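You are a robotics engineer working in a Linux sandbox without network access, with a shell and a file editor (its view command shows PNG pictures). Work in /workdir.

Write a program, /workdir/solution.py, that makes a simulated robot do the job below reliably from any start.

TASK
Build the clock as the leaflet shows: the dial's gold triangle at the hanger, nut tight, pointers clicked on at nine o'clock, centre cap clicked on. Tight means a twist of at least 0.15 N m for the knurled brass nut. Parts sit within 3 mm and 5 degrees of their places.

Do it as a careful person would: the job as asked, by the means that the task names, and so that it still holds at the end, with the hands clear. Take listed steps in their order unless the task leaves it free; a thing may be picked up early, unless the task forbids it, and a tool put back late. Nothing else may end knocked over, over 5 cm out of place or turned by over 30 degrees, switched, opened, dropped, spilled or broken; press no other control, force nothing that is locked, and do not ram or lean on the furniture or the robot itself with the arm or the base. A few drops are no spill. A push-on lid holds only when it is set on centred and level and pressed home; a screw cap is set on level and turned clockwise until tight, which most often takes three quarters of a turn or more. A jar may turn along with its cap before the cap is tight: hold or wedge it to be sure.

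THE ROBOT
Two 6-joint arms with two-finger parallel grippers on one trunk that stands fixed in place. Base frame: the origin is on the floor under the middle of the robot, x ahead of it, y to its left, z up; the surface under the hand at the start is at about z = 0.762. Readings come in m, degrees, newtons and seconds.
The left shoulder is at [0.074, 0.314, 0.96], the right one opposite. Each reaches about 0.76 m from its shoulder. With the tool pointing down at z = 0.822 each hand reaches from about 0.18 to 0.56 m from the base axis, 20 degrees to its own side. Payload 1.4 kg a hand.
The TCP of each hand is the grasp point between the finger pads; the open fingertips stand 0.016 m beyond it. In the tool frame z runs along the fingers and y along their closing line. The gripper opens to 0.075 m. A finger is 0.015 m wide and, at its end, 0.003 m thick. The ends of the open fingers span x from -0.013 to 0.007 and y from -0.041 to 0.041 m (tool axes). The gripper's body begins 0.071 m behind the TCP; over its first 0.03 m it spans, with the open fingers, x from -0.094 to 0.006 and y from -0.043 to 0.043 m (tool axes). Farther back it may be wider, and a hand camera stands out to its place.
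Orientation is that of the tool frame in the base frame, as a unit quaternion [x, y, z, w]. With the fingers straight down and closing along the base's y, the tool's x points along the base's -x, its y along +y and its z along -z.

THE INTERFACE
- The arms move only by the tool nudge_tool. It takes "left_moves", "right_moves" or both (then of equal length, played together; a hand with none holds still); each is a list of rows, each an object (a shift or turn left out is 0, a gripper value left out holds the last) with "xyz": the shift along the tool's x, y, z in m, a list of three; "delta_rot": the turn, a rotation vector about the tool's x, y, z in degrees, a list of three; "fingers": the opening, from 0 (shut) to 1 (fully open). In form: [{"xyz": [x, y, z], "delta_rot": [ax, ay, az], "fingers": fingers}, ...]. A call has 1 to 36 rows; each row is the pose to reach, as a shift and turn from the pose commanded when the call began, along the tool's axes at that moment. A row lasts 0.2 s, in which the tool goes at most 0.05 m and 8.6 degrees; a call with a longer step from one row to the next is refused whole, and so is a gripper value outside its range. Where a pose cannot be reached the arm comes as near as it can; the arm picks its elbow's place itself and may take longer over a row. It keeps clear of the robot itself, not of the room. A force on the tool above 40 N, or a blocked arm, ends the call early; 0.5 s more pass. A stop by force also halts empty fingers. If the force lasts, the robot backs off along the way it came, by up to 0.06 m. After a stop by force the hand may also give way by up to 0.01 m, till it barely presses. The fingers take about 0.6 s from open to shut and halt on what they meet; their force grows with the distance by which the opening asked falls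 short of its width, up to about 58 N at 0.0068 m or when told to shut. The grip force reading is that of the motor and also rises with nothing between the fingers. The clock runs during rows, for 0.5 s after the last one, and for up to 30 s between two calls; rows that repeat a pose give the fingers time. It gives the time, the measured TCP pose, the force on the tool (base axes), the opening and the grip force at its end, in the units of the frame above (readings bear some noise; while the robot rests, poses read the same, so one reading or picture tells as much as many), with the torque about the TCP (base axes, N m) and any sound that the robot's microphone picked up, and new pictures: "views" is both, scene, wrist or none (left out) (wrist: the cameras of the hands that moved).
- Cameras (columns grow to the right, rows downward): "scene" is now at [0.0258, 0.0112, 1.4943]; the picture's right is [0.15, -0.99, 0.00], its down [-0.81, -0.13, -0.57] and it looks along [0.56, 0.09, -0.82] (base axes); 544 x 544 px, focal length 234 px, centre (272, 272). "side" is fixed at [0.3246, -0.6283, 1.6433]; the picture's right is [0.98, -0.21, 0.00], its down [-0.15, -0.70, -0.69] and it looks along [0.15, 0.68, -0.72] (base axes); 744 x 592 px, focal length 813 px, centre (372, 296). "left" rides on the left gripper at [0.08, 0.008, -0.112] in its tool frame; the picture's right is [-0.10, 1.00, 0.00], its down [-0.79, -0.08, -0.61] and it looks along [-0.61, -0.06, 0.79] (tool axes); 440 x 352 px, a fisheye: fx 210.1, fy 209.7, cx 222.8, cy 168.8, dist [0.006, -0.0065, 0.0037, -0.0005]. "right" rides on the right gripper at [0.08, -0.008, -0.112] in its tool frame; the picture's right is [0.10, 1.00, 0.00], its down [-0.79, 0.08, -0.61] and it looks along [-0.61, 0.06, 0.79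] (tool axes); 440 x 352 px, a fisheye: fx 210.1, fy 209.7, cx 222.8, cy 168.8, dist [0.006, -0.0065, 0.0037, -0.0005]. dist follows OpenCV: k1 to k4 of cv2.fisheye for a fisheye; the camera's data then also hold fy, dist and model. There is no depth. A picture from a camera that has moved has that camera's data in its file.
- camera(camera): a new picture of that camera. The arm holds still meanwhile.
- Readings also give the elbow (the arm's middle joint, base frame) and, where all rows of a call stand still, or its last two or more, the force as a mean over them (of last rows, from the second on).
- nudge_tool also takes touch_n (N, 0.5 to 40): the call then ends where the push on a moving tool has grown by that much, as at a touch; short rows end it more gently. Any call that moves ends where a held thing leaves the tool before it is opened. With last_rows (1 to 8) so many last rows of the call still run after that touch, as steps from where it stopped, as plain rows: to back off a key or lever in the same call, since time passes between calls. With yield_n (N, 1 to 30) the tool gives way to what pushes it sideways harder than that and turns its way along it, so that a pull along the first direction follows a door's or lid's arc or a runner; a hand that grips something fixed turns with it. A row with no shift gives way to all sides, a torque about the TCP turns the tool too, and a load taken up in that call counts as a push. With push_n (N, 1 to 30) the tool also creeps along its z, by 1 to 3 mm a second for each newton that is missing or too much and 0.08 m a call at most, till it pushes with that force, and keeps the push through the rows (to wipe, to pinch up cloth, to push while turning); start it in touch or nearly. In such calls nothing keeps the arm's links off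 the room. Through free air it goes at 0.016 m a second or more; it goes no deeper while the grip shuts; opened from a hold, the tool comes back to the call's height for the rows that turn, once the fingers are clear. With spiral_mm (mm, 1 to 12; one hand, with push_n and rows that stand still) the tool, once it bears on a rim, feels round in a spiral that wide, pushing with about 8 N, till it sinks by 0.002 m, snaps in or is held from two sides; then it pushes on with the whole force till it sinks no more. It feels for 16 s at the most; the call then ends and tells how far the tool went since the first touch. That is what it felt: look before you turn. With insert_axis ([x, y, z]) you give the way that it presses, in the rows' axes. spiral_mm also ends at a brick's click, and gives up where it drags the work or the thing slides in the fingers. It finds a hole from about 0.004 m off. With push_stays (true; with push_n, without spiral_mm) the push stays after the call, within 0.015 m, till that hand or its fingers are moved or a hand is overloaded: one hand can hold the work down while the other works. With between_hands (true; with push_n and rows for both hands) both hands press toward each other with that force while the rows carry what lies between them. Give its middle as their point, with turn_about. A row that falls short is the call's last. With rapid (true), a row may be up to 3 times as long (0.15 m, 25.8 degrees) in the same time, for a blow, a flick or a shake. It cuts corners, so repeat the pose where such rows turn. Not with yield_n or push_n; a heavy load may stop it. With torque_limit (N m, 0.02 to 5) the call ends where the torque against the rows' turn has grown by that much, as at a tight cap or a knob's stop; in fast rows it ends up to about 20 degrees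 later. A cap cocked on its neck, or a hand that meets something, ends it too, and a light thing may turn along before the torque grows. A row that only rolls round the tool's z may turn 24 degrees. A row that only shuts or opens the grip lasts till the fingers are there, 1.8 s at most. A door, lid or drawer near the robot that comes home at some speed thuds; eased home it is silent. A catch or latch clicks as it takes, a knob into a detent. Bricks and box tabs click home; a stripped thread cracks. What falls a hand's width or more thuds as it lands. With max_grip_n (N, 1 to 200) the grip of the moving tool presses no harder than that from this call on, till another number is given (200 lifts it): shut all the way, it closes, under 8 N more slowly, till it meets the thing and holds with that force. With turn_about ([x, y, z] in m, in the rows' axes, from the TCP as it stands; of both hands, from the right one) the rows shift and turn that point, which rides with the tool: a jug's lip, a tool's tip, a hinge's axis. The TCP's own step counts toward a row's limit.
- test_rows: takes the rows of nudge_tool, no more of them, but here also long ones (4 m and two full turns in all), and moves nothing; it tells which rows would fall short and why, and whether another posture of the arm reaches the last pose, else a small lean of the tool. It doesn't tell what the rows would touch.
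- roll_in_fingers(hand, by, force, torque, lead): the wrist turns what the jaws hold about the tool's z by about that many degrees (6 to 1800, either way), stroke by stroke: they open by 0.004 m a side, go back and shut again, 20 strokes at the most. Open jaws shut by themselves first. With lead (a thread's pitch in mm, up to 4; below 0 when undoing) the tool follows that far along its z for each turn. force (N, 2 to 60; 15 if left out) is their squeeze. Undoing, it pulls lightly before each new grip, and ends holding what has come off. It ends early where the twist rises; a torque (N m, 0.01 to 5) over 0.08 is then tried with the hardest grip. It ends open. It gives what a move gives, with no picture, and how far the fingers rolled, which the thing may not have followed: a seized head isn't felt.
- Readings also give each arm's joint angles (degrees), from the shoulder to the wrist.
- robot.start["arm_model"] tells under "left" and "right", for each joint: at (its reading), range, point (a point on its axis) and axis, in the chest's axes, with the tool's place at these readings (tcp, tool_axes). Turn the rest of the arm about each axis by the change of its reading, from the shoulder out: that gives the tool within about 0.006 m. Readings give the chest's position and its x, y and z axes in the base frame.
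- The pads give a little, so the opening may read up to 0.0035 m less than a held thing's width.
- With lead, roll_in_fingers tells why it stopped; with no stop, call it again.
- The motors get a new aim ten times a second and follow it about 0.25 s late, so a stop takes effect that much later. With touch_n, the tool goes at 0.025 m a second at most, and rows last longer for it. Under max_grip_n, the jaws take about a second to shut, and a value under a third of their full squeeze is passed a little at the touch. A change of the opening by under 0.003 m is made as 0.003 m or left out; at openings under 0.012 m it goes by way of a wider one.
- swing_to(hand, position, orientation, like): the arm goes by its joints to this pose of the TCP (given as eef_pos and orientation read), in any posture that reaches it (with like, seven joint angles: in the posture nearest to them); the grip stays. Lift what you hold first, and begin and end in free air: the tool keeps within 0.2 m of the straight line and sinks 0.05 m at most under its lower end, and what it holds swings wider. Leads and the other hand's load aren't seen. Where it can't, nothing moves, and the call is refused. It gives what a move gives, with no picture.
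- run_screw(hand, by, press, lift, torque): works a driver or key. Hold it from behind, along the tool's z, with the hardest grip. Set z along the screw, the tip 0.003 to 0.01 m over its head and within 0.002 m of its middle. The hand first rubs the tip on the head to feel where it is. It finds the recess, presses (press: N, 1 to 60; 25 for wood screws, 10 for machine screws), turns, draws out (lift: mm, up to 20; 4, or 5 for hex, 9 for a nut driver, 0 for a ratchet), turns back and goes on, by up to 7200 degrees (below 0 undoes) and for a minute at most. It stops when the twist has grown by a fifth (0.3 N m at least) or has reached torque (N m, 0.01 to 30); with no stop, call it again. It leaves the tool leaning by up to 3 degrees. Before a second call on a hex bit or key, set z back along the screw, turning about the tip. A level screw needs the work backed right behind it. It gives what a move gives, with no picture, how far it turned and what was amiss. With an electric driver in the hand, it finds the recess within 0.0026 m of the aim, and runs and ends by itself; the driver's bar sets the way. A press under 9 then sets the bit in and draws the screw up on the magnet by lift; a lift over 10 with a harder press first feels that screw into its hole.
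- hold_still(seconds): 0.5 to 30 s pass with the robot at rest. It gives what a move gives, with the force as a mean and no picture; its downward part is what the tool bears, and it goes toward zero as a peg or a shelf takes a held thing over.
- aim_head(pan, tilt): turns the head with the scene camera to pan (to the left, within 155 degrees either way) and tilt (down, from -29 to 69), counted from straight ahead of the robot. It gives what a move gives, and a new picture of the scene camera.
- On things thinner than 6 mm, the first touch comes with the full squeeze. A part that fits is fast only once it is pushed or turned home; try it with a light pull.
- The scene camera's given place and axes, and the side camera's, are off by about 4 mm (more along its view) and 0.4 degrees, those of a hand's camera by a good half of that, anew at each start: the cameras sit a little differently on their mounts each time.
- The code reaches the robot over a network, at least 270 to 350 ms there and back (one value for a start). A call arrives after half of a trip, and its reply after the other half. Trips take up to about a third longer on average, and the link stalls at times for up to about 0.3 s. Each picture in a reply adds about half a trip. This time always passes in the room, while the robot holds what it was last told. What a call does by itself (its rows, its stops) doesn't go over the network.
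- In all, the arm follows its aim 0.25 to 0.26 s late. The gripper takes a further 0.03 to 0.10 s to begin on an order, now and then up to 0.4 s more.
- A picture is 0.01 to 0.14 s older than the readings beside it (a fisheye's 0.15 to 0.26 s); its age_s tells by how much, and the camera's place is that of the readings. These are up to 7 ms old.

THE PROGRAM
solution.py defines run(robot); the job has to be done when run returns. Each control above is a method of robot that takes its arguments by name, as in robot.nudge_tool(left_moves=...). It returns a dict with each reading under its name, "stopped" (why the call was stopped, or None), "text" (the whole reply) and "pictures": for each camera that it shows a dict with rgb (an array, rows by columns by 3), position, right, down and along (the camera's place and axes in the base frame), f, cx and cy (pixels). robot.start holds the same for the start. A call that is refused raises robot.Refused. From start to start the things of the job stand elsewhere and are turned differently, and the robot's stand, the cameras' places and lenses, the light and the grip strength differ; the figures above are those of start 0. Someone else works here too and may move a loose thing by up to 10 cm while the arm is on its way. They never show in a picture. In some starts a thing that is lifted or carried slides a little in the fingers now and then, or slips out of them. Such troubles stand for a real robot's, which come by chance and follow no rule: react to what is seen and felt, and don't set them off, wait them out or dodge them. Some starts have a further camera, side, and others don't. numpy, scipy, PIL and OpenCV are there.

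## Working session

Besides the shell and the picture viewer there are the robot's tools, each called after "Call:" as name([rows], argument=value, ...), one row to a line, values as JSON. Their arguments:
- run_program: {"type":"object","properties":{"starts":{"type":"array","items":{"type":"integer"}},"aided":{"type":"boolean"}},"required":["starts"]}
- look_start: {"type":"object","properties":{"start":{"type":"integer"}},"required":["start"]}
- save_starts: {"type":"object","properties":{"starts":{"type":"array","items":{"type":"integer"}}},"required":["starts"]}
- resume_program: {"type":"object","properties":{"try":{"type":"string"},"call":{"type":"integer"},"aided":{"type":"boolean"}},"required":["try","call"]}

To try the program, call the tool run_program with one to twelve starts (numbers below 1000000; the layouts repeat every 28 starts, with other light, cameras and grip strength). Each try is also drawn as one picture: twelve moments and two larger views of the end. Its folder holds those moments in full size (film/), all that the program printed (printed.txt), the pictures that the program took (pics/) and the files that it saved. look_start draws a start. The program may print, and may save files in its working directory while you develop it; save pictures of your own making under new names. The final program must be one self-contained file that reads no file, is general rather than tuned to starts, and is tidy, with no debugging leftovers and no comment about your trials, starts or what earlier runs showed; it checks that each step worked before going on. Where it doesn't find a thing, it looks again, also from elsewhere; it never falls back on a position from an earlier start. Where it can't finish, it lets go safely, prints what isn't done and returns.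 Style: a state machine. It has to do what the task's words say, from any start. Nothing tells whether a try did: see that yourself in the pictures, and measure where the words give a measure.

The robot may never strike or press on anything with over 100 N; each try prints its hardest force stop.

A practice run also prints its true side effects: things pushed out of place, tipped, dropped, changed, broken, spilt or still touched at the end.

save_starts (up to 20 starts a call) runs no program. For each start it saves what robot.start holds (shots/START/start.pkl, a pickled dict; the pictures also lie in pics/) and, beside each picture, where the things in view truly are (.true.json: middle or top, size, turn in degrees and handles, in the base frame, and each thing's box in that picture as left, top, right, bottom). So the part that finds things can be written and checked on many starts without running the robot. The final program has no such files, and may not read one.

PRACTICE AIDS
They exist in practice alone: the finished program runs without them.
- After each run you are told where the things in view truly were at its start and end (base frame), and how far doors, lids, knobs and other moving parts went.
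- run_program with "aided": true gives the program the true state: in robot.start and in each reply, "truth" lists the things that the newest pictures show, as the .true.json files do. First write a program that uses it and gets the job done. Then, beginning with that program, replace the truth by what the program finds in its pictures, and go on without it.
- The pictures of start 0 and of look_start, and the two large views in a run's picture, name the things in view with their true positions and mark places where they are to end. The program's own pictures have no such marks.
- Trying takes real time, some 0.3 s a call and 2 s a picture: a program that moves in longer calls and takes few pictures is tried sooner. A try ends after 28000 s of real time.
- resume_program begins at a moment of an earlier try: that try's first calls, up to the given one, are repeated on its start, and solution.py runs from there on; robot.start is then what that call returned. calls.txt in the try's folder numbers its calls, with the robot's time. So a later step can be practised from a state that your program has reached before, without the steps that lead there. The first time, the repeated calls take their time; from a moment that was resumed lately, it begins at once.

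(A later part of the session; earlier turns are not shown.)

```bash
cd /workdir; cat src/04_survey.py src/05_arm.py
```

```text
# ---------------------------------------------------------------- finding things from the head

MAP_STEP = 0.003
MAP_X, MAP_Y = np.meshgrid(np.arange(0.25, 0.85, MAP_STEP), np.arange(-0.65, 0.70, MAP_STEP), indexing='ij')


def colour_maps(shot):
    """How much each pixel looks like wood, like brass, like the dial's resin and like black plastic."""
    red, _, blue = np.moveaxis(cv2.GaussianBlur(shot.rgb, (0, 0), 0.7), -1, 0)
    warmth = (red - blue) / (red + blue + 20)
    around = cv2.medianBlur((255 * np.clip(warmth, 0.18, 1)).astype(np.uint8), 51) / 255
    bright = shot.rgb.max(-1)
    maps = {'wood': (warmth - 0.04) / 0.06, 'brass': (warmth - around) / 0.16, 'resin': (-warmth - 0.05) / 0.1,
            'black': (0.8 - bright / (cv2.blur(bright, (41, 41)) + 1)) / 0.2}
    return {colour: np.clip(likeness, 0, 1) for colour, likeness in maps.items()}


def locate(shot, patches, near=None):
    """Level pose that best matches patches of (colour, height, weight, test of x and y); None if none does.

    With near, only places within a short push of that pose count.
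    """
    maps = colour_maps(shot)
    allowed = True if near is None else np.hypot(MAP_X - near[0, 3], MAP_Y - near[1, 3]) < 0.2
    views = []
    for colour, height, _, _ in patches:
        pixels = shot.project(apply(inv(shot.pose), np.stack([MAP_X, MAP_Y, np.full_like(MAP_X, height)], -1)))
        views.append(sample(maps[colour], pixels) * shot.inside(pixels))
    grid = np.mgrid[-60:61, -60:61].transpose(1, 2, 0) * MAP_STEP
    highest, found = 0.53 * sum(max(weight, 0) for _, _, weight, _ in patches), None
    for angle in np.arange(-45, 46, 3) + (0 if near is None else heading(near)):
        x, y = np.moveaxis(grid @ about_z(angle)[:2, :2], -1, 0)
        score = 0
        for view, (_, _, weight, test) in zip(views, patches):
            kernel = test(x, y).astype(np.float32)
            score = score + weight * cv2.filter2D(view, -1, kernel / kernel.sum(), borderType=cv2.BORDER_CONSTANT)
        i = (score * allowed).argmax()
        if score.flat[i] > highest:
            highest, found = score.flat[i], frame([MAP_X.flat[i], MAP_Y.flat[i], 0], about_z(angle))
    return found


def rectangle(half_x, half_y, at=(0, 0), band=None):
    """Test for a rectangle, or for a band of this width just inside (below zero) or outside it."""
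    def test(x, y):
        out = np.maximum(np.abs(x - at[0]) - half_x, np.abs(y - at[1]) - half_y)
        return out < 0 if band is None else (out > min(band, 0)) & (out < max(band, 0))
    return test


def circle(radius, at):
    return lambda x, y: np.hypot(x - at[0], y - at[1]) < radius


BOARD_PATCHES = [('wood', BOARD_TOP, 1, rectangle(*BOARD_HALF, band=-0.02)),
                 ('wood', BOARD_TOP, -1, rectangle(*BOARD_HALF, band=0.02))]
DIAL_PATCH = ('resin', BOARD_TOP + 0.052, 1, circle(DIAL_RADIUS, (0.01, 0.04)))
PATCHES = {
    'dial board': BOARD_PATCHES + [DIAL_PATCH],
    'pointer board': BOARD_PATCHES + [DIAL_PATCH[:2] + (-1, DIAL_PATCH[3])],
    'clock': [('black', MOVEMENT_TOP, 1, rectangle(0.027, 0.027)),
              ('black', MOVEMENT_TOP - 0.007, -1, rectangle(0.044, 0.044, band=-0.008)),
              ('wood', MOVEMENT_TOP - 0.037, 1, rectangle(0.017, 0.04, at=(-0.042, 0))),
              ('wood', MOVEMENT_TOP - 0.037, -1, rectangle(0.07, 0.05, band=0.03))],
}


# ---------------------------------------------------------------- the arms

JOINTS = [0, 1, 3, 4, 5, 6]                                # the third reading belongs to no joint
STIFFNESS = np.array([80, 80, 80, 10, 10, 10.0])           # N m per radian
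FRICTION = np.array([0.45, 1.5, 0.9, 1.4, 0.95, 0.85])     # lag of a moving joint behind its command
BACKLASH = np.array([0.17, 0, 0, 0, 0.12, 0.12])
FLEX = np.array([0, 0.035, 0.035, 0.035, 0, 0])
KICK = np.array([[0.95, 3.1, 1.9, 1.6, 1.3, 1.1],          # pulse that just frees a joint, downward
                 [1.0, 2.4, 1.5, 1.8, 1.3, 1.1]])          # and upward in its reading
KICK_RANGE = np.array([1.6, 1.6, 1.6, 2.2, 2.2, 2.2])      # how many times stronger it may have to be
YIELD = np.array([0.5, 1.2, 1.0, 0.5, 0.45, 0.45])         # travel per degree of pulse beyond that
UPRIGHT, SIDEWAYS = (0, 1, 3), (0, 1, 4)                   # joints to pulse, by how the hand is held
FULL_OPENING = 0.075


class Chain:
    """Kinematics of one arm."""

    def __init__(self, start, side):
        model = start['arm_model'][side]
        chest = frame(start['chest position'], np.array(start['chest axes']).T)
        self.zero = np.array(model['at'])[JOINTS]
        self.low, self.high = np.array(model['range'])[JOINTS].T
        self.points = apply(chest, np.array(model['point'])[JOINTS])
        self.axes = unit(np.array(model['axis'])[JOINTS]) @ chest[:3, :3].T
        self.tool = chest @ frame(model['tcp'], Rotation.from_matrix(np.array(model['tool_axes']).T).as_matrix())

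    def forward(self, q):
        """Tool pose and Jacobian (per radian) at these joint angles."""
        T, points, axes = np.eye(4), [], []
        for point, axis, angle in zip(self.points, self.axes, np.radians(q - self.zero)):
            points.append(apply(T, point))
            axes.append(T[:3, :3] @ axis)
            R = rotation(axis * angle)
            T = T @ frame(point - R @ point, R)
        T = T @ self.tool
        return T, np.vstack([np.cross(axes, T[:3, 3] - np.array(points)).T, np.array(axes).T])

    def pose(self, q):
        return self.forward(q)[0]

    def inverse(self, goal, q):
        """Joint angles for a pose, sought from q on; None if there are none."""
        weights = np.array([1, 1, 1, 0.2, 0.2, 0.2])
        for _ in range(40):
            T, J = self.forward(q)
            error, J = twist(goal, T) * weights, J * weights[:, None]
            if np.linalg.norm(error) < 1e-5:
                return q
            step = np.degrees(np.linalg.solve(J.T @ J + 1e-5 * np.eye(6), J.T @ error))
            q = q + step * min(1, 15 / np.abs(step).max())
        return None

    def margin(self, q):
        """Degrees left to the nearest joint limit or to a stretched elbow."""
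        return min((q - self.low).min(), (self.high - q).min(), q[2] - 22)


class Arm:
    """One arm: where it is thought to be, and moves that allow for its friction."""

    def __init__(self, world, side):
        start = world.robot.start
        self.world, self.side, self.sign = world, side, 1 if side == 'left' else -1
        self.chain = Chain(start, side)
        self.read(start)
        self.resync()
        self.offset = np.zeros(6)        # true joint angles less their readings
        self.bias = np.zeros(6)          # what the offsets left unexplained at the last sight
        self.band, self.centre = FRICTION.copy(), np.zeros(6)   # friction as learned: half width and middle
        self.kicks = {joints: KICK.copy() for joints in (UPRIGHT, SIDEWAYS)}
        self.camera = inv(self.reading) @ Shot(start['pictures'][side]).pose
        self.part, self.load = None, None   # the part in the fingers, and its pose in the tool frame

    def read(self, reply):
        place = np.array(reply[self.side + '_eef_pos'])
        self.reading = frame(place, Rotation.from_quat(reply[self.side + '_orientation']).as_matrix())
        q = np.array(reply[self.side + '_joint angles'])[JOINTS]
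        T, J = self.chain.forward(q)
        J = np.radians(J[:3])    # the place is given more finely than the angles
        self.q = q + J.T @ np.linalg.solve(J @ J.T + np.eye(3) * 1e-5, place - T[:3, 3])
        self.opening = reply[self.side + '_gripper_width']
        self.torque = np.array(reply[self.side + '_ft_torque'])

    def resync(self):
        """At the start, and after a stop of either arm, the commanded pose is about the measured one."""
        self.command, self.aim, self.anchor, self.adrift = self.q.copy(), self.reading.copy(), None, True

    def fix_aim(self):
        """Commands the present aim outright: rows count from the commanded pose and would carry its error along."""
        with suppress(self.world.robot.Refused):
            self.adrift = False
            self.world.call('swing_to', hand=self.side, position=self.aim[:3, 3].tolist(),
                            orientation=Rotation.from_matrix(self.aim[:3, :3]).as_quat().tolist(),
                            like=np.insert(self.command, 2, 0).tolist())

    @property
    def link(self):
        """Joint readings without the backlash and flex that the command causes."""
        strain = self.command - self.q
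        return self.q - BACKLASH * np.clip(strain / 0.08, -1, 1) - FLEX * strain

    @property
    def modelled(self):
        return self.chain.pose(self.link + self.offset)

    @property
    def pose(self):
        return shifted(self.modelled, self.bias)

    def jacobian(self, point=ORIGIN):
        """Jacobian of a point given in the tool frame."""
        T, J = self.chain.forward(self.q + self.offset)
        J[:3] += np.cross(J[3:].T, T[:3, :3] @ point).T
        return J

    def radial(self, place):
        """Azimuth of a place as seen from the shoulder."""
        x, y, _ = place - self.chain.points[0]
        return np.degrees(np.arctan2(y, x))

    def solve(self, T, near=None):
        if near is None:
            near = np.array([-self.radial(T[:3, 3]), 40, 90, 0, 90, 0])
        q = self.chain.inverse(shifted(T, -self.bias), near + self.offset)
        if q is None or self.chain.margin(q - self.offset) < 0:
            raise OutOfReach(f'the {self.side} arm cannot reach {np.round(T[:3, 3], 3)}')
        return q - self.offset

    def bend(self, poses, margin=5):
        """The elbow's least bend over these poses; zero if one is out of reach or near a joint's limit.

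        A nearly straight arm cannot be moved finely.
        """
        q, least = None, np.inf
        for T in poses:
            try:
                q = self.solve(T, q)
            except OutOfReach:
                return 0
            least = min(least, q[2] if self.chain.margin(q) >= margin else 0)
        return least

    def strain_for(self, force, point):
        """Joint commands beyond the links that make a point of the tool push with this force."""
        return np.degrees(self.jacobian(point)[:3].T @ force / STIFFNESS)

    def play(self, commands, opening=None, **options):
        """Sends joint commands as rows, a row for each unless the step is too long."""
        poses, last = [], self.aim
        for q in commands:
            T = self.chain.pose(q)
            step = twist(T, last)
            count = int(max(np.linalg.norm(step[:3]) / 0.045, np.degrees(np.linalg.norm(step[3:])) / 8)) + 1
            poses += [shifted(last, step * (i + 1) / count) for i in range(count)]
            last = T
        fingers = {} if opening is None else {'fingers': float(np.clip(opening / FULL_OPENING, 0, 1))}
        self.anchor = None
        for first in range(0, len(poses), 36):
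            batch = poses[first:first + 36]
            rows = [dict(xyz=T[:3, 3].tolist(), delta_rot=np.degrees(rotation_vector(T[:3, :3])).tolist(), **fingers)
                    for T in inv(self.aim) @ batch]
            reply = self.world.call('nudge_tool', **{self.side + '_moves': rows}, **options)
            if any('out of reach' in key for key in reply):
                self.resync()
                self.fix_aim()
                raise OutOfReach(f'the {self.side} arm fell short of its way')
            self.aim = batch[-1]
        self.command = np.array(commands[-1])

    def track(self, path, opening=None, strain=None, **options):
        """Takes the joints along a path, leading each by its friction; in free air that friction is learned."""
        start = last = self.q
        lag = np.clip(self.command - self.q - self.centre, -self.band, self.band)
        push = self.centre + (0 if strain is None else strain)
        commands = []
        for q in path:
            lag = np.clip(lag + (q - last) * self.band / 0.06, -self.band, self.band)
            commands += [q + push + lag] if commands else [start + push + lag, q + push + lag]
            last = q
        self.play(commands + commands[-1:], opening, **options)
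        if strain is None:
            way, miss = np.sign(lag), np.clip(path[-1] - self.q, -1, 1)
            telling = (np.abs(lag) >= self.band) & (((self.q - start) * way > 0.25) | (miss * way > 0.15))
            self.centre = np.clip(self.centre + 0.3 * miss * telling, -FRICTION, FRICTION)
            self.band = np.clip(self.band + 0.3 * miss * way * telling, 0.4 * FRICTION, 2 * FRICTION)

    def follow(self, poses, opening=None, **options):
        path = [self.q]
        for T in poses:
            path.append(self.solve(T, path[-1]))
        self.track(path[1:], opening, **options)

    def move(self, goal, opening=None, step=0.015, **options):
        """Straight line to a pose, step metres a row."""
        start = self.pose
        way = twist(goal, start)
        count = int(max(np.linalg.norm(way[:3]) / step, np.degrees(np.linalg.norm(way[3:])) / 5)) + 1
        self.follow([shifted(start, way * (i + 1) / count) for i in range(count)], opening, **options)

    def glide(self, goal, opening=None):
        """Straight line in the joints to a pose, for long ways through free air."""
        if self.adrift:
            self.fix_aim()
        end = self.solve(goal)
        way = twist(goal, self.pose)
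        count = int(max(np.linalg.norm(way[:3]) / 0.025, np.abs(end - self.q).max() / 5)) + 2
        ease = (1 - np.cos(np.linspace(0, np.pi, count + 1)[1:, None])) / 2
        self.track(self.q + (end - self.q) * ease, opening)

    def relax(self, opening=None, rows=2, **options):
        """Takes the strain off the joints where they stand."""
        self.play([self.link + self.centre] * rows, opening, **options)

    def pulse(self, shift, azimuth, point, look, joints):
        """Moves a point of the tool a little by one short pulse on three joints; look() then tells how far.

        A steady command would first wind a joint up against its friction and then let it jump.
        The shift is along the azimuth, across it and upward; with no height, the coarse shoulder joint is spared.
        """
        kicks, joints, axes = self.kicks[joints], list(joints), about_z(azimuth)
        at = self.link if self.anchor is None else self.anchor
        before, J = apply(self.pose, point), axes.T @ np.radians(self.jacobian(point)[:3])
        wanted, got = np.zeros((2, 6))
        movers = joints if len(shift) == 3 else joints[::2]
        wanted[movers] = np.linalg.solve(J[:len(shift), movers], shift)
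        size = np.abs(wanted) * np.linalg.norm(J, axis=0)
        used = (size > [0.0002, 0.0004, 0.0002, 0.0002, 0.0002, 0.0002]) | (size == size.max())
        way, entry = np.sign(wanted), ((wanted > 0).astype(int), np.arange(6))
        kick = kicks[entry]
        height = kick + 0.8 * np.abs(wanted) / YIELD
        rest = at + self.centre
        rest[joints] = (at + (kicks[1] - kicks[0]) / 4)[joints]
        self.play([rest, np.where(used, at + way * height, rest), rest + wanted * used])
        look()
        got[joints] = np.linalg.solve(J[:, joints], (apply(self.pose, point) - before) @ axes)
        self.anchor = 0.8 * (at + got) + 0.2 * self.link
        freed = got * way > [0.02, 0.04, 0.04, 0.05, 0.05, 0.05]
        change = 0.4 * (height - kick) + np.where(freed, -0.4 * got * way / YIELD, 0.03 * KICK[entry])
        kicks[entry] = np.clip(kick + change * used, 0.5 * KICK[entry], KICK_RANGE * KICK[entry])

    def servo(self, point, goal, look, azimuth, tolerance, tries=25):
        """Pulses a point of the tool to its goal; tolerances are along the azimuth, across it and upward."""
        for _ in range(tries):
            error = (goal - apply(self.pose, point)) @ about_z(azimuth)
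            off = np.abs(error) > tolerance
            if not off.any():
                return
            shift = np.sign(error) * np.clip(np.abs(error) - 0.3 * np.array(tolerance), 0, 0.003)
            self.pulse(shift if off[2] else shift[:2], azimuth, point, look, UPRIGHT)
        raise Trouble(f'the {self.side} hand does not settle in its place')

    def shoot(self):
        return Shot(self.world.call('camera', camera=self.side)['pictures'][self.side])

    def bodies(self):
        """The gripper and its load in the tool frame."""
        load = [(solid, self.load) for solid in SHAPES[self.part]] if self.part else []
        return at_origin(gripper(round(self.opening, 4))) + load
```

```bash
cd /workdir; cat src/06_world.py src/07_parts.py; cat dev.py
```

```text
# ---------------------------------------------------------------- where everything is

class Thing:
    """Something that stands on the bench, with the parts that lie on it."""

    def __init__(self, name, height, solids, index):
        self.name, self.height, self.solids = name, height, solids
        self.states = slice(index, index + 4)   # x, y, z and heading in the world's estimate
        self.pose = np.eye(4)
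        self.parts = {}                         # poses in the thing's frame

    def names(self):
        """For each body, the part that it belongs to; the dial, which bears the dots, comes first."""
        names = sorted(self.parts, key=lambda name: name != 'dial')
        return [name for name in names for _ in SHAPES[name]] + [None] * len(self.solids)

    def bodies(self):
        names = sorted(self.parts, key=lambda name: name != 'dial')
        return [(solid, self.parts[name]) for name in names for solid in SHAPES[name]] + at_origin(self.solids)

    def dots(self):
        return apply(self.parts['dial'], DIAL_DOTS) if self.name == 'clock' and 'dial' in self.parts else None

    def place(self, name):
        return self.pose @ self.parts[name]

    def share_of(self, name, fit):
        """How much of one part's outline a fit of this thing has found."""
        own = np.array(self.names())[fit.owners] == name
        return fit.found[own].sum() / max(own.sum(), 8)


Finding = namedtuple('Finding', 'merit share pose')   # outline points found less those missed, and their share


def best(findings):
    return max(findings, key=lambda finding: finding.merit)


class World:
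    """The robot, the things, and a Kalman filter over their poses and the arms' joint offsets."""

    def __init__(self, robot):
        self.robot, self.time, self.clicked = robot, 0, False
        self.arms = self.left, self.right = Arm(self, 'left'), Arm(self, 'right')
        self.clock = Thing('clock', MOVEMENT_TOP, [BLOCK, MOVEMENT, HANGER] + SHAFT, 12)
        self.hanger = Thing('hanger', MOVEMENT_TOP, [], 24)   # keeps its heading once the clock's is the dial's
        self.things = {thing.name: thing for thing in (
            self.clock, Thing('dial board', BOARD_TOP, board() + [DIAL_STAND], 16),
            Thing('pointer board', BOARD_TOP, board(), 20), self.hanger)}
        self.covariance = np.diag([np.radians(2.5) ** 2] * 12 + [0.0] * 16)

    def call(self, control, **arguments):
        reply = getattr(self.robot, control)(**arguments)
        if 'left_eef_pos' in reply:
            self.time = reply['clock']
            for arm in self.arms:
                arm.read(reply)
        self.clicked |= 'snap' in str(reply.get('heard'))
        if reply.get('stopped'):
            for arm in self.arms:
                arm.resync()
            raise Stopped(reply['stopped'])
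        return reply

    def other(self, arm):
        return self.right if arm is self.left else self.left

    def settle(self, thing, pose):
        """Starts a thing's estimate afresh from a rough pose."""
        thing.pose = shifted(pose, (thing.height - pose[2, 3]) * UP)
        self.covariance[thing.states, :] = self.covariance[:, thing.states] = 0
        self.loosen(thing, 0.007, 2.3, 0.001)

    def tie(self, thing, other, degrees):
        """Sets a thing's estimate to that of another, turned by an angle."""
        thing.pose = other.pose @ frame(R=about_z(degrees))
        self.covariance[thing.states, :] = self.covariance[other.states, :]
        self.covariance[:, thing.states] = self.covariance[:, other.states]

    def loosen(self, thing, shift, degrees, height=0):
        """Allows for a thing having been pushed a little."""
        self.covariance[thing.states, thing.states] += np.diag([shift, shift, height, np.radians(degrees)]) ** 2

    def surroundings(self, arm, skip=()):
        """All bodies but those of some solids, in the frame of the arm's camera."""
        bodies = [body for each in self.arms for body in placed(each.bodies(), each.pose)]
        bodies += [body for each in self.things.values() for body in placed(each.bodies(), each.pose)]
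        return placed([body for body in bodies if body[0] not in skip], inv(arm.pose @ arm.camera))

    def sight(self, arm, thing, span=0, learn=True):
        """Finds a thing with a hand camera, within span degrees at first, and corrects the arm's pose by it."""
        guess, pivot = inv(arm.pose @ arm.camera) @ thing.pose, inv(arm.camera)[:3, 3]
        bodies, chosen = thing.bodies(), None
        others = self.surroundings(arm, [solid for solid, _ in bodies])

        def credit(fit):
            """A few edges are easily matched by chance, so they count only near the guess."""
            jump = twist(inv(arm.camera @ fit.pose), inv(arm.camera @ guess))
            far = max(np.linalg.norm(jump[:3]) / 0.002, np.degrees(np.linalg.norm(jump[3:]))) > 3.5 + span
            return 0 if far and fit.found.sum() < 80 else fit.share

        for _ in range(2):
            shot = arm.shoot()
            for degrees in (span, span + 4, span + 9):
                start = search(shot, bodies, guess, others, degrees) if degrees else guess
                prior = belief(0.02, 8) if degrees else belief(0.004, 2)
                fit = Fit(shot, bodies, start, others, prior, pivot, dots=thing.dots())
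                if chosen is None or credit(fit) > credit(chosen) + 0.03:
                    chosen = fit
                if credit(chosen) > 0.6:
                    break
            if credit(chosen) > 0.45:
                seen = arm.camera @ chosen.pose
                if learn:
                    self.update(arm, thing, seen)
                arm.bias = twist(thing.pose @ inv(seen), arm.modelled)
                return shot, chosen
        raise NotSeen(f'the {thing.name} does not show in the {arm.side} camera')

    def update(self, arm, thing, seen):
        """Kalman step for a thing seen at this pose in the arm's tool frame."""
        tool = thing.pose @ inv(seen)
        joints = slice(0, 6) if arm is self.left else slice(6, 12)
        H = np.zeros((6, len(self.covariance)))
        H[:, joints] = arm.jacobian()
        H[:, thing.states] = -np.c_[np.eye(6, 3), np.r_[np.cross(UP, tool[:3, 3] - thing.pose[:3, 3]), UP]]
        self.covariance += np.diag([np.radians(0.03)] * 12 + [0.0001, 0.0001, 0, 0.001] * 3 + [0] * 4) ** 2
        noise = np.diag([0.0015] * 3 + [np.radians(0.4)] * 3) ** 2
        miss = twist(tool, arm.modelled)
        if thing is not self.clock and miss @ np.linalg.solve(H @ self.covariance @ H.T + noise, miss) > 60:
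            self.loosen(thing, 0.05, 15)     # someone has moved it
        gain = self.covariance @ H.T @ np.linalg.inv(H @ self.covariance @ H.T + noise)
        change = gain @ miss
        self.covariance -= gain @ H @ self.covariance
        for each, offsets in zip(self.arms, np.degrees(change[:12]).reshape(2, 6)):
            each.offset = each.offset + offsets
        for each in self.things.values():
            x, y, z, turn = change[each.states]
            each.pose = shifted(each.pose, np.array([x, y, z, 0, 0, turn]))

    def measure(self, arm, shot, solids, pose, shift, degrees, span=0, dots=None):
        """Finds the pose of some solids in the base frame, near a given one.

        shift and degrees say how far off the given pose may be along and about the level line
        of sight, the level line across it and the vertical.
        """
        eye = arm.pose @ arm.camera
        line = pose[:3, 3] - eye[:3, 3]
        axes = eye[:3, :3].T @ about_z(np.degrees(np.arctan2(line[1], line[0])))
        guess, bodies, others = inv(eye) @ pose, at_origin(solids), self.surroundings(arm, solids)
        if span:
            guess = search(shot, bodies, guess, others, span)
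        fit = Fit(shot, bodies, guess, others, belief(shift, degrees, axes), reaches=(5, 3, 2, 2), dots=dots)
        return Finding(2 * fit.found.sum() - len(fit.found), fit.share, eye @ fit.pose)


# ---------------------------------------------------------------- the parts

@dataclass
class Part:
    board: str
    home: np.ndarray     # pose on its board
    width: float         # between the fingers
    bore: float          # radius of its hole
    hold: float          # height of the fingertips over its foot
    grip: float          # newtons
    rest: float          # height of its foot on the shaft: where the hand sets it down
    seat: float          # and where it ends
    angle: float = None  # from twelve o'clock, for a part that has to point somewhere


PARTS = {
    'spacer': Part('dial board', frame([0.05, -0.09, 0.0087]), 0.032, 0.005, -0.0025, 20, 0.004, 0),
    'dial': Part('dial board', frame([0.01, 0.04, 0.046]), 0.0065, 0.0048, 0, 40, 0.007, 0.004, 0),
    'washer': Part('dial board', frame([-0.045, -0.09, 0.0087]), 0.022, 0.0046, -0.0025, 15, 0.014, 0.010),
    'nut': Part('pointer board', frame([0.05, 0.075, 0.0087]), 0.025, 0.0044, 0.002, 30, 0.016, 0.012),
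    'hour pointer': Part('pointer board', frame([0.05, -0.0662, 0.0087], about_z(90)),
                         0.016, 0.0031, 0.003, 60, 0.0228, 0.0217, 90),
    'minute pointer': Part('pointer board', frame([-0.0662, -0.03, 0.0087]),
                           0.016, 0.0025, 0.003, 60, 0.0303, 0.0292, 0),
    'cap': Part('pointer board', frame([-0.0453, 0.075, 0.0087]), 0.013, 0.0012, 0.0018, 60, 0.0382, 0.037),
}
CLICKING = ('hour pointer', 'minute pointer', 'cap')
LEDGES = {SHAFT_TOP: 0.0009, 0.0355: 0.0023, 0.0295: 0.0029, 0.0215: 0.0039}   # the shaft's radius under each
TRAVEL_HEIGHT = MOVEMENT_TOP + SHAFT_TOP + 0.035
DROOP = 6                # a pointer that is not clicked on hangs its tip by this angle
PITCH = 0.00075          # of the nut's thread
TWIST = 0.26             # N m at which the nut is left; about 0.06 of the reading is the wrist's friction
DIAL_LEAD = 1.7          # the dial is set ahead by this much, since the nut drags it clockwise
PATIENCE = 4000          # seconds after which a step that fails is not tried again


def pinch(place, azimuth, tilt):
    """Tool pose whose fingertips reach down to a place, with the flat of the pads just over it."""
    R = lean(azimuth, tilt)
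    return frame(place - np.interp(tilt, (25, 45), (0.0018, 0)) * toward(azimuth) - R @ CORNER, R)


def edgewise(centre, azimuth, dip):
    """Tool pose that takes a level dial by its faces, from the side."""
    R = about_z(azimuth) @ about_y(dip) @ lean(0, 90) @ about_z(-90)
    return frame(centre - DIAL_RADIUS * toward(azimuth) + 0.01 * R[:, 2], R)


def at_rim(centre, azimuth, gap):
    """Tool pose with the upright backs of the shut fingers a gap from the dial's rim."""
    R = lean(azimuth, 38)
    return frame(centre - (DIAL_RADIUS + gap + 0.0095) * toward(azimuth) - 0.014 * UP - R @ CORNER, R)


def over_blade(angle):
    """Whether a finger stands over a pointer whose blade is at this angle from the hand's azimuth."""
    return 46 < abs(wrap(angle)) < 134


def aloft(T):
    """The pose above T with the fingertips at travelling height."""
    return shifted(T, (TRAVEL_HEIGHT - apply(T, CORNER)[2]) * UP)


def slack(part, height):
    """How far off the shaft's axis a part at this height may be before its next step down."""
    ahead = [radius for top, radius in LEDGES.items() if max(part.rest, height - 0.006) < top < height + 0.0015]
    return np.clip(0.7 * (part.bore - max(ahead)), 0.00045, 0.0012) if ahead else 0.0012

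"""dev harness: logs, overlays, pickles"""
import sys,pickle,glob,time,traceback,os
sys.path.insert(0,'/workdir')
import clock as C
from clock import *
np.set_printoptions(precision=1,suppress=True,linewidth=190)
S=dict(calls=0,job=None,verbose=False,draw=True,stop=None,reply=None,pics=0)
import builtins
say=builtins.print
def print(*a,**k):
    if not S.get('file'): return say(*a)
    with open('log.txt','a') as f: say(*a,file=f)
def both(*a): print(*a); S.get('file') and not str(a[0]).endswith(': done') and say(*a)
C.print=both
def mm(x): return np.r_[x[:3]*1e3,np.degrees(x[3:])]
def wrapm(cls,name):
    def deco(f):
        old=getattr(cls,name)
        setattr(cls,name,lambda self,*a,**k:f(old,self,*a,**k))
    return deco
C.World.__getstate__=lambda s:{k:v for k,v in s.__dict__.items() if k!='robot'}
_ids={id(s):(n,i) for n,ss in list(SHAPES.items())+[('SHAFT',SHAFT)] for i,s in enumerate(ss)}
class P(pickle.Pickler):
    def persistent_id(s,o): return _ids.get(id(o)) if isinstance(o,Solid) else None
class U(pickle.Unpickler):
    def persistent_load(s,p): return (SHAFT if p[0]=='SHAFT' else SHAPES[p[0]])[p[1]]
@wrapm(C.World,'call')
def _(old,w,control,**k):
    r=old(w,control,**k); S['calls']+=1
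    if r.get('pictures'): S['pics']+=1
    if 'clock' in r: S['reply']=r
    if r.get('truth'): S['truth']={**S.get('truth',{}),**{t['name']:(S['calls'],t) for t in r['truth']}}
    if r.get('stopped'): print('   STOP',S['calls'],r['stopped'])
    if r.get('heard'): print('   HEARD',S['calls'],r['heard'])
    for key in r:
        if key not in w.robot.start and key not in('stopped','pictures','truth') and 'allow' not in key and 'mean' not in key and 'so far' not in key and 'camera' not in key and 'taken' not in key and key!='heard': print('   +',S['calls'],key,r[key])
    return r
def truth(*names):
    for n,(c,t) in S.get('truth',{}).items():
        if any(x in n for x in names) and c>=S['calls']-1 and 'board' not in n and 'centre' in t: print('      T',n[-12:],np.array(t['centre'])*1e3,'yaw',t.get('yaw'),'tilt',t.get('tilt'),t.get('foot_top_z'))
def overlay(shot,fit,tag,others=()):
    if not S['draw']: return
    s=2; im=cv2.resize(shot.rgb,None,fx=s,fy=s,interpolation=cv2.INTER_CUBIC).clip(0,255).astype(np.uint8)
    if hasattr(fit,'points'):
        for u,g in zip(shot.project(apply(fit.pose,fit.points)),fit.found): cv2.circle(im,tuple(np.round((u+.5)*s-.5).astype(int)),1,(0,255,0) if g else (255,0,0),-1)
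    cv2.imwrite(f'd{S["calls"]:04d}_{tag}.jpg',im[:,:,::-1],[1,80])
@wrapm(C.Fit,'__init__')
def _(old,f,shot,*a,**k): old(f,shot,*a,**k); S['fit']=f
@wrapm(C.World,'sight')
def _(old,w,arm,thing,span=0,learn=True):
    before=inv(thing.pose)@arm.pose
    try: shot,fit=old(w,arm,thing,span,learn)
    except NotSeen: overlay(S['shot'],S['fit'],'FAIL'); raise
    if learn or fit.share<.6: overlay(shot,fit,thing.name.split()[0])
    if learn or fit.share<.6: print(f'   sight {S["calls"]} {arm.side[0]} {thing.name[:5]} {fit.share:.2f} n{len(fit.found)} jump',mm(twist(inv(thing.pose)@arm.pose,before)))
    if learn and thing.dots() is not None:
        print('      dial %.1f'%heading(inv(w.hanger.pose)@w.clock.pose),'tri %.1f %.2f'%triangle_angle(shot,fit.pose@thing.parts['dial']),'dots',(fit.owners<0).sum()//2,(fit.found&(fit.owners<0)).sum()//2,'| T',*['%s %s %s %s'%(k,S['truth'][n][1].get('yaw'),S['truth'][n][1].get('tilt'),np.array(S['truth'][n][1]['centre'])*1e3) for k,n in(('d','poured clock dial'),('n','knurled brass nut'),('w','brass washer'),('m','clock movement')) if S.get('truth',{}).get(n,(0,))[0]==S['calls']])
    return shot,fit
@wrapm(C.Arm,'shoot')
def _(old,a): S['shot']=old(a); return S['shot']
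@wrapm(C.World,'measure')
def _(old,w,arm,shot,solids,pose,*a,**k):
    r=old(w,arm,shot,solids,pose,*a,**k); _,share,T=r
    if S.get('quiet'): S['last']=S.get('last',[])+[(r,S['fit'],pose)]; return r
    n=_ids[id(solids[0])][0]
    if S.get('mute'):
        S['cands'].append((share,T[:3,3]*1e3,heading(T),1e3*np.linalg.norm(twist(T,pose)[:3]),S['fit']))
    elif n!='dial' or 'dots' in k:
        overlay(shot,S['fit'],'m_'+n.split()[0]); X=inv(w.clock.pose)@T
        if n!='dial' or not S.get('inpulse'): print(f'   measure {S["calls"]} {n} {share:.2f} n{len(S["fit"].found)} d',mm(twist(T,pose)),'at',X[:3,3]*1e3,'hd %.1f sl %.1f'%(heading(X),slant(X))); truth({'cap':'centre cap','nut':'brass nut'}.get(n,n))
    return r
def report(j,arm,shot,r,n,t0):
    _,fit,pose=next(x for x in S['last'] if x[0].pose is r); k=len(S['last']); pose=t0
    if n=='dial' and S.get('inpulse') and fit.share>.65: return
    overlay(shot,fit,'m_'+n.split()[0]); X=inv(j.clock.pose)@r
    print(f'   measure {S["calls"]} {n} {fit.share:.2f} n{len(fit.found)} d',mm(twist(r,pose)),'at',X[:3,3]*1e3,'hd %.1f sl %.1f'%(heading(X),slant(X)),'k',k); truth({'cap':'centre cap','nut':'brass nut'}.get(n,n))
@wrapm(C.Moves,'find_part')
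def _(old,j,arm,shot,guess,*a):
    S['quiet']=1; S['last']=[]
    try: r=old(j,arm,shot,guess,*a)
    finally: S['quiet']=0
    report(j,arm,shot,r.pose,j.name,guess); return r
@wrapm(C.Moves,'see_dial')
def _(old,j,arm,guess,span=0):
    S['quiet']=1; S['last']=[]
    try: r=old(j,arm,guess,span)
    except NotSeen: overlay(S['shot'],S['fit'],'FAIL'); raise
    finally: S['quiet']=0
    report(j,arm,S['shot'],r,'dial',guess); S['fit']=next(x for x in S['last'] if x[0].pose is r)[1]; return r
@wrapm(C.Arm,'pulse')
def _(old,a,shift,az,point,look,joints):
    p0=apply(a.pose,point); S['inpulse']=1
    try: old(a,shift,az,point,look,joints)
    finally: S['inpulse']=0
    p=apply(a.pose,point); F=about_z(az); sh=a.world.clock.pose[:3,3]
    if S['verbose']: print('      pulse',S['calls'],'want',shift*1e3,'got',(p-p0)@F*1e3,*(('at',(p-sh)@F*1e3) if np.linalg.norm((p-sh)[:2])<.03 else ()),'kick',np.round(a.kicks[joints][:,list(joints)].ravel()*100).astype(int),'%.2f'%S['fit'].share)
@wrapm(C.Arm,'servo')
def _(old,a,point,goal,look,az,*b,**k):
    c=S['calls']; e=(goal-apply(a.pose,point))@about_z(az)*1e3
    try: old(a,point,goal,look,az,*b,**k)
    finally: print('   servo',(S['calls']-c)//2,'err',e,'->',(goal-apply(a.pose,point))@about_z(az)*1e3,'J3 %.0f'%a.q[2])
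@wrapm(C.Moves,'lower')
def _(old,j,arm,*a,**k):
    c=S['calls']
    try: old(j,arm,*a,**k)
    finally: X=inv(j.clock.pose)@arm.pose@arm.load; print('   lowered',j.name,(S['calls']-c)//2,X[:3,3]*1e3,'hd %.1f'%heading(X),'q',arm.q,arm.side,'open %.1f'%(arm.opening*1e3))
@wrapm(C.Moves,'sink')
def _(old,j,aim,where,*a):
    r=old(j,aim,where,*a); print('   sink aim',aim*1e3,'end',where()*1e3,'touches',len(r)); truth({'cap':'centre cap','nut':'brass nut'}.get(j.name,j.name)); return r
@wrapm(C.Arm,'play')
def _(old,a,*b,**k):
    try: old(a,*b,**k)
    finally:
        if S.get('bear'): print('      press',S['calls'],'F',np.array(S['reply'][a.side+'_force']),'strain',a.command-a.q,'open %.1f'%(a.opening*1e3))
@wrapm(C.Moves,'bear_down')
def _(old,j,arm,point,most):
    if S['state']=='press' and j.name[:3] in S.get('push',''): return
    S['bear']=1
    try: old(j,arm,point,most)
    finally: S['bear']=0
@wrapm(C.Arm,'glide')
def _(old,a,goal,*b,**k):
    j=S['job']; u=S.get('drop',{}).get(j.name[:3])
    if S['state']=='thread' and u is not None:
        del S['drop'][j.name[:3]]; old(a,shifted(a.pose,twist(goal,a.pose)*u)); w=a.opening
        a.relax(w+.01,rows=4); a.relax(0,rows=5); print('   DROPPED at',apply(a.pose,a.load[:3,3])*1e3); raise Stopped('emulated drop')
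    old(a,goal,*b,**k)
@wrapm(C.Moves,'plan')
def _(old,j,arm):
    r=old(j,arm)
    if r[0]>-1e3 and r!=S.get('plan'): print('   plan',arm.side,np.array(r))
    S['plan']=r; return r
@wrapm(C.Moves,'spot')
def _(old,j,place,swing,guesses=None):
    S['mute']=1; S['cands']=[]
    try: r=old(j,place,swing,guesses)
    finally: S['mute']=0
    c=sorted(S['cands'],key=lambda c:-c[0])[:4]; print('   spot',S['calls'],place*1e3,len(S['cands']),len(r),*['%.2f %s %.0f d%.1f |'%x[:4] for x in c]); truth({'cap':'centre cap','nut':'brass nut'}.get(j.name,j.name))
    if c: overlay(S['shot'],c[0][4],'search')
    return r
@wrapm(C.Moves,'note_part')
def _(old,j,pose): old(j,pose); print('   FOUND',j.name,pose[:3,3]*1e3,'hd %.0f'%heading(pose),'on',j.holder.name,'astray',j.astray)
@wrapm(C.Moves,'go_to_nut')
def _(old,j): r=old(j); print('   sweep',j.arm.side,np.array(j.strokes)); return r
@wrapm(C.Moves,'rub')
def _(old,j,arm,by): print('   rub %.1f from %.1f'%(by,j.dial_angle)); old(j,arm,by)
@wrapm(C.Thing,'share_of')
def _(old,t,n,fit): r=old(t,n,fit); print('      shown %.2f'%r); return r
@wrapm(C.Moves,'find')
def _(old,j,wanted,**k):
    old(j,wanted,**k)
    for n in wanted: T=j.world.things[n].pose; print('   found',n,T[:3,3]*1e3,'%.0f'%heading(T))
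@wrapm(C.Moves,'turn')
def _(old,j,arm,start,by):
    t0=arm.torque[2]
    try: old(j,arm,start,by)
    finally: print('   stroke',S['calls'],'torque %.2f -> %.2f'%(t0,arm.torque[2]),'F',np.array(S['reply'][arm.side+'_force']),'grip',S['reply'][arm.side+'_grip_force'],'turn %.1f of %.1f'%(wrap(heading(arm.pose)-heading(start)),by),'open %.1f'%(arm.opening*1e3))
class Stop(Exception): pass
@wrapm(C.Job,'step')
def _(old,j,state):
    tag=state+'_'+j.name.split()[0]; S['job']=j; S['state']=state
    if S.pop('first',None): return S['begin']
    if state not in('choose','done'):
        with open(f'j{S["calls"]:04d}_{tag}.pkl','wb') as f: P(f).dump(j)
        print(f'== {tag} call {S["calls"]} pics {S["pics"]} t {S["reply"]["clock"] if S["reply"] else 0} real {time.time()-S["t0"]:.0f}')
    if S['stop'] and tag.startswith(S['stop']): raise Stop
    if time.time()-S['t0']>S.get('limit',1e9): raise Stop
    return old(j,state)
def load(run,call,robot=None):
    j=U(open(sorted(glob.glob(f'/workdir/runs/{run}*/j{call:04d}_*.pkl'),key=os.path.getmtime)[-1],'rb')).load(); j.world.robot=robot; S['calls']=call; return j
def go(robot,run=None,call=0,state=None,**k):
    S['file']=True; S.update(k); S['t0']=time.time()
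    j=load(run,call,robot) if run else Job(robot)
    if state: S['first']=True; S['begin']=state
    try: j.run()
    except Stop: pass
    except Exception: both(traceback.format_exc())
    both('END call',S['calls'],'pics',S['pics'],'real %.0f'%(time.time()-S['t0']),'cpu %.0f'%time.process_time()); return j
```

```bash
cd /workdir; sed -n 1,270p src/08_job.py
```

```text
# ---------------------------------------------------------------- the job

class Moves:
    """What the states share: where the work stands, and the moves and looks they are made of."""

    def __init__(self, robot):
        self.world = World(robot)
        self.clock = self.world.clock
        self.todo = list(PARTS)
        self.faults = []                      # what is on but not right, and cannot be undone
        self.tries = Counter()
        self.arm = None                       # the hand at work
        self.grasp = None                     # its tilt, and its azimuth at the shaft
        self.taken_at = None                  # the thing from which it took the part, and its pose over that
        self.lost_at = None                   # where a missing part was last known to be
        self.strokes = None                   # tilt, first and last azimuth of a stroke round the nut
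        self.play = np.eye(2) * 0.0008 ** 2   # covariance of the dial's place about the shaft
        for name, part in PARTS.items():
            self.world.things[part.board].parts[name] = part.home

    @property
    def name(self):
        return self.todo[0] if self.todo else 'clock'

    @property
    def part(self):
        return PARTS[self.name]

    @property
    def board(self):
        return self.world.things[self.part.board]

    @property
    def holder(self):
        """The thing on or beside which the part lies; None while it is held or missing."""
        return next((thing for thing in self.world.things.values() if self.name in thing.parts), None)

    @property
    def threaded(self):
        return self.holder is self.clock and np.hypot(*self.clock.parts[self.name][:2, 3]) < 0.005

    @property
    def astray(self):
        """Whether the part lies neither on its peg nor on the shaft."""
        return not self.threaded and not np.array_equal(self.holder.parts[self.name], self.part.home)

    @property
    def waiting(self):
        """Whether the part has yet to click."""
        return self.name in CLICKING and not self.world.clicked

    @property
    def shaft(self):
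        return self.clock.pose[:3, 3]

    @property
    def dial_angle(self):
        return heading(inv(self.world.hanger.pose) @ self.clock.pose)

    @property
    def twelve(self):
        return heading(self.clock.pose) - self.dial_angle / 2

    @property
    def variation(self):
        """0 at first, then 1 and -1 in turn: a step that failed is tried a little differently."""
        return (0, 1, -1)[self.tries[self.name] % 3]

    def on_shaft(self, height):
        return self.shaft + height * UP

    def off_its_hour(self, pose):
        """The turn that a pointer at this pose still needs."""
        return wrap(self.twelve + self.part.angle - heading(pose))

    def count(self, what, most):
        self.tries[what] += 1
        if self.tries[what] > most:
            raise Trouble(f'{most} {what} were not enough')

    # ---- getting about

    def rise(self, arm):
        """Takes the hand up to travelling height, and a little nearer if it cannot go straight up."""
        if apply(arm.pose, CORNER)[2] < TRAVEL_HEIGHT - 0.008:
            back = -toward(arm.radial(arm.pose[:3, 3]))
            goals = [shifted(aloft(arm.pose), by * back) for by in (0, 0.01, 0.02, 0.04)]
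            arm.move(max(goals, key=lambda goal: arm.bend([goal], margin=1) > 0))

    def park(self, arm):
        goal = frame([0.25, 0.46 * arm.sign, 1.0], lean(0, 0))
        if np.linalg.norm(arm.pose[:3, 3] - goal[:3, 3]) > 0.07:
            self.rise(arm)
            arm.glide(goal)

    def take_over(self, arm):
        """Makes this the hand at work, with the other one out of its way."""
        self.park(self.world.other(arm))
        self.arm = arm
        self.rise(arm)

    def overlook(self, arm, swing=0, back=0.02, height=0.09):
        """Takes the open hand to where its camera sees the whole clock, swing degrees round from straight on."""
        azimuth = arm.radial(self.shaft) + swing
        for more, tilt in ((0, 40), (0.01, 45), (0.025, 48), (0.04, 50), (0.06, 50)):
            post = frame(self.on_shaft(height) - (back + more) * toward(azimuth), lean(azimuth, tilt))
            if arm.bend([post]) > 38:
                break
        self.rise(arm)
        arm.glide(post, FULL_OPENING)
        arm.relax()

    # ---- looking

    def find(self, wanted, again=False):
        """Finds things, given with their patches, from the head, which is turned if need be."""
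        for arm in self.world.arms:
            self.park(arm)
        wanted = dict(wanted)
        for pan in (0, 20, -20):
            shot = Shot(self.world.call('aim_head', pan=pan, tilt=55)['pictures']['scene'])
            for name in list(wanted):
                thing = self.world.things[name]
                pose = locate(shot, wanted[name], thing.pose if again else None)
                if pose is not None:
                    self.world.settle(thing, pose)
                    del wanted[name]
            if not wanted:
                return
        raise NotSeen(f'the {" and the ".join(wanted)} cannot be seen from the head')

    def holds(self, arm):
        return abs(arm.opening - self.part.width + 0.001) < 0.0035

    def find_part(self, arm, shot, guess, shift, degrees):
        """Measures the part; if its outline fits badly, it is also tried higher, lower and turned."""
        def measure(pose):
            return self.world.measure(arm, shot, SHAPES[self.name], pose, shift, degrees)

        found = measure(guess)
        if found.share < 0.8:
            turns = [0] if self.part.angle is None else range(-28, 29, 7)
            other = best(measure(shifted(turned(guess, guess[:3, 3], about_z(turn)), up * UP))
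                         for turn in turns for up in (0, -0.0025, 0.0025))
            if other.merit > found.merit + 6:
                return other
        return found

    def check_load(self, arm, shot):
        """Measures how the part sits in the fingers; returns the share of its outline that was found."""
        if not self.holds(arm):
            raise Trouble('it has left the fingers')
        found = self.find_part(arm, shot, arm.pose @ arm.load, (0.0001, 0.001, 0.001), 3)
        if found.share > 0.4:
            arm.load = inv(arm.pose) @ found.pose
        return found.share

    def fit_dial(self, arm, shot, guess, span):
        """Measures the dial, with x toward the triangle if that shows."""
        found = self.world.measure(arm, shot, SHAPES['dial'], guess, 0.01, (5, 5, 1), span)
        for _ in range(2):
            angle, _ = triangle_angle(shot, inv(arm.pose @ arm.camera) @ found.pose)
            found = self.world.measure(arm, shot, SHAPES['dial'], found.pose @ frame(R=about_z(angle)),
                                       0.005, 3, dots=DIAL_DOTS)
        return found

    def see_dial(self, arm, guess, span=0):
        """The dial's pose. Seen from low down its outline changes much with its tilt, so several are tried."""
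        across = unit(np.cross(UP, (guess - arm.pose @ arm.camera)[:3, 3]))
        for wider, enough in ((0, 0.68 if span else 0.6), (4, 0.62), (9, 0.5)):
            shot, findings = arm.shoot(), []
            for tip in (0, 4, -4, 8, -8):
                start = turned(guess, guess[:3, 3], rotation(np.radians(tip) * across))
                findings.append(self.fit_dial(arm, shot, start, span + wider))
                if best(findings).share > (0.85 if span + wider else 0.7):
                    break
            if best(findings).share > enough:
                return best(findings).pose
        raise NotSeen(f'the dial does not show in the {arm.side} camera')

    def note_dial(self, pose):
        """Turns the clock's frame to the triangle of a dial at this pose, which has to lie flat on the spacer."""
        pose, seat = inv(self.world.hanger.pose) @ pose, PARTS['dial'].seat * UP
        self.clock.parts['dial'], self.clock.solids = frame(seat), SHAFT
        self.world.tie(self.clock, self.world.hanger, heading(pose))
        self.world.loosen(self.clock, 0.0007, 3)
        if abs(pose[2, 3] - seat[2]) > 0.009 or slant(pose) > 5:
            raise Trouble('the dial does not lie flat on the spacer')

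    def read_dial(self, arm):
        """Looks at the dial from above and returns its angle from the hanger."""
        for swing in (0, 25, -25):
            self.overlook(arm, swing + 10 * self.variation, back=0.04)
            self.note_dial(self.see_dial(arm, self.clock.place('dial'), span=5))
            shot, fit = self.world.sight(arm, self.clock, span=3)
            angle, match = triangle_angle(shot, fit.pose @ self.clock.parts['dial'])
            if match > 0.25 and abs(angle) < 3:
                return self.dial_angle
        raise NotSeen('the gold triangle does not show')

    def centre_dial(self, arm, shot):
        """The dial's hole is wide, so the shaft is measured against the dial, which serves as the landmark."""
        if 'dial' not in self.clock.parts or 'hour pointer' in self.clock.parts:
            return
        _, share, pose = self.world.measure(arm, shot, SHAFT, self.clock.pose, (0.0001, 0.002, 0.0002), 0.1)
        self.play += np.eye(2) * 0.0001 ** 2
        line = apply(inv(self.clock.pose) @ arm.pose, arm.camera[:3, 3])
        across = unit(np.array([-line[1], line[0]]))
        miss, spread = across @ (inv(self.clock.pose) @ pose)[:2, 3], across @ self.play @ across + 0.0002 ** 2
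        if share > 0.5 and abs(miss) < 0.0006 + 2.5 * np.sqrt(spread):
            gain = self.play @ across / spread
            self.play -= np.outer(gain, across @ self.play)
            shift = np.r_[gain * miss, 0]
            self.clock.parts['dial'] = shifted(self.clock.parts['dial'], -shift)
            arm.bias[:3] -= self.clock.pose[:3, :3] @ shift

    def find_shaft(self, arm):
        """Measures afresh, from two sides, where the shaft stands in the dial's hole."""
        self.play = np.eye(2) * 0.0008 ** 2
        for swing in (-30, 30):
            self.overlook(arm, swing, back=0.01, height=0.08)
            self.centre_dial(arm, self.world.sight(arm, self.clock, span=5)[0])

    def survey_part(self, arm):
        """Looks over the clock and returns the part's pose in the clock's frame."""
        for swing in (0, 25, -25):
            self.overlook(arm, swing + 10 * self.variation, back=0.01, height=0.08)
            shot, _ = self.world.sight(arm, self.clock, span=5)
            guess = self.clock.place(self.name)
            _, share, pose = self.find_part(arm, shot, guess, (0.0003, 0.001, 0.002), (0.5, 0.5, 5))
            if self.name == 'spacer':
                # Black on black shows no edge, but the spacer hides the foot of the brass bush.
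                to_camera = inv(arm.pose @ arm.camera)
                front = 0.0039 * unit(inv(to_camera)[:3, 3] - self.shaft) * [1, 1, 0]
                probes = apply(to_camera, [self.on_shaft(height) + front for height in (0.001, 0.012)])
                foot, brass = sample(shot.light, shot.project(probes)[None])[0] @ [1, 0, -1]
                share = 1 - foot / max(brass, 1e-3)
            if share > (0.3 if self.part.angle is None else 0.6):
                return inv(self.clock.pose) @ pose
        self.miss()

    def miss(self):
        """Notes that the part is not where it was thought to lie."""
        holder = self.holder
        self.lost_at = holder.place(self.name)[:3, 3]
        del holder.parts[self.name]
        raise NotSeen(f'it does not show on the {holder.name}')

    def likely_poses(self, arm, shot):
        """Poses in which a missing part may lie: on its peg, on the shaft, or flat where its colour shows."""
        solids, eye = SHAPES[self.name], arm.pose @ arm.camera
        middle, size = np.mean([solid.middle for solid in solids], 0), sum(solid.size for solid in solids)
        turns = [about_z(angle) for angle in (range(0, 360, 12) if self.part.angle is not None else [0])]
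        poses = [self.board.pose @ self.part.home] + [frame(self.on_shaft(self.part.rest), R) for R in turns]
        scene = self.world.surroundings(arm) + [(BENCH, inv(eye))]
        mask = colour_maps(shot)[solids[0].material] > 0.5
        _, _, blobs, pixels = cv2.connectedComponentsWithStats(mask.astype(np.uint8))
        for blob, pixel in zip(blobs[1:], pixels[1:]):
            (body,), (distance,) = cast(scene, shot.ray(pixel)[None])
            ground, breadth = scene[body][0], blob[2:4].max() * distance / shot.focal[0]
            if distance < 0.32 and ground.size > 0.06 and ground.material != 'robot' and 0.6 < breadth / size < 3:
                ray = eye[:3, :3] @ shot.ray(pixel)
                place = eye[:3, 3] + ray * (distance + middle[2] / ray[2])
                poses += [frame(place - R @ middle, R) for R in turns]
        return poses

    def spot(self, place, swing, guesses=None):
        """Looks at a place for a missing part; returns the guesses that the picture bears out, with their findings."""
        arm = min(self.world.arms, key=lambda arm: abs(arm.radial(place)))
```

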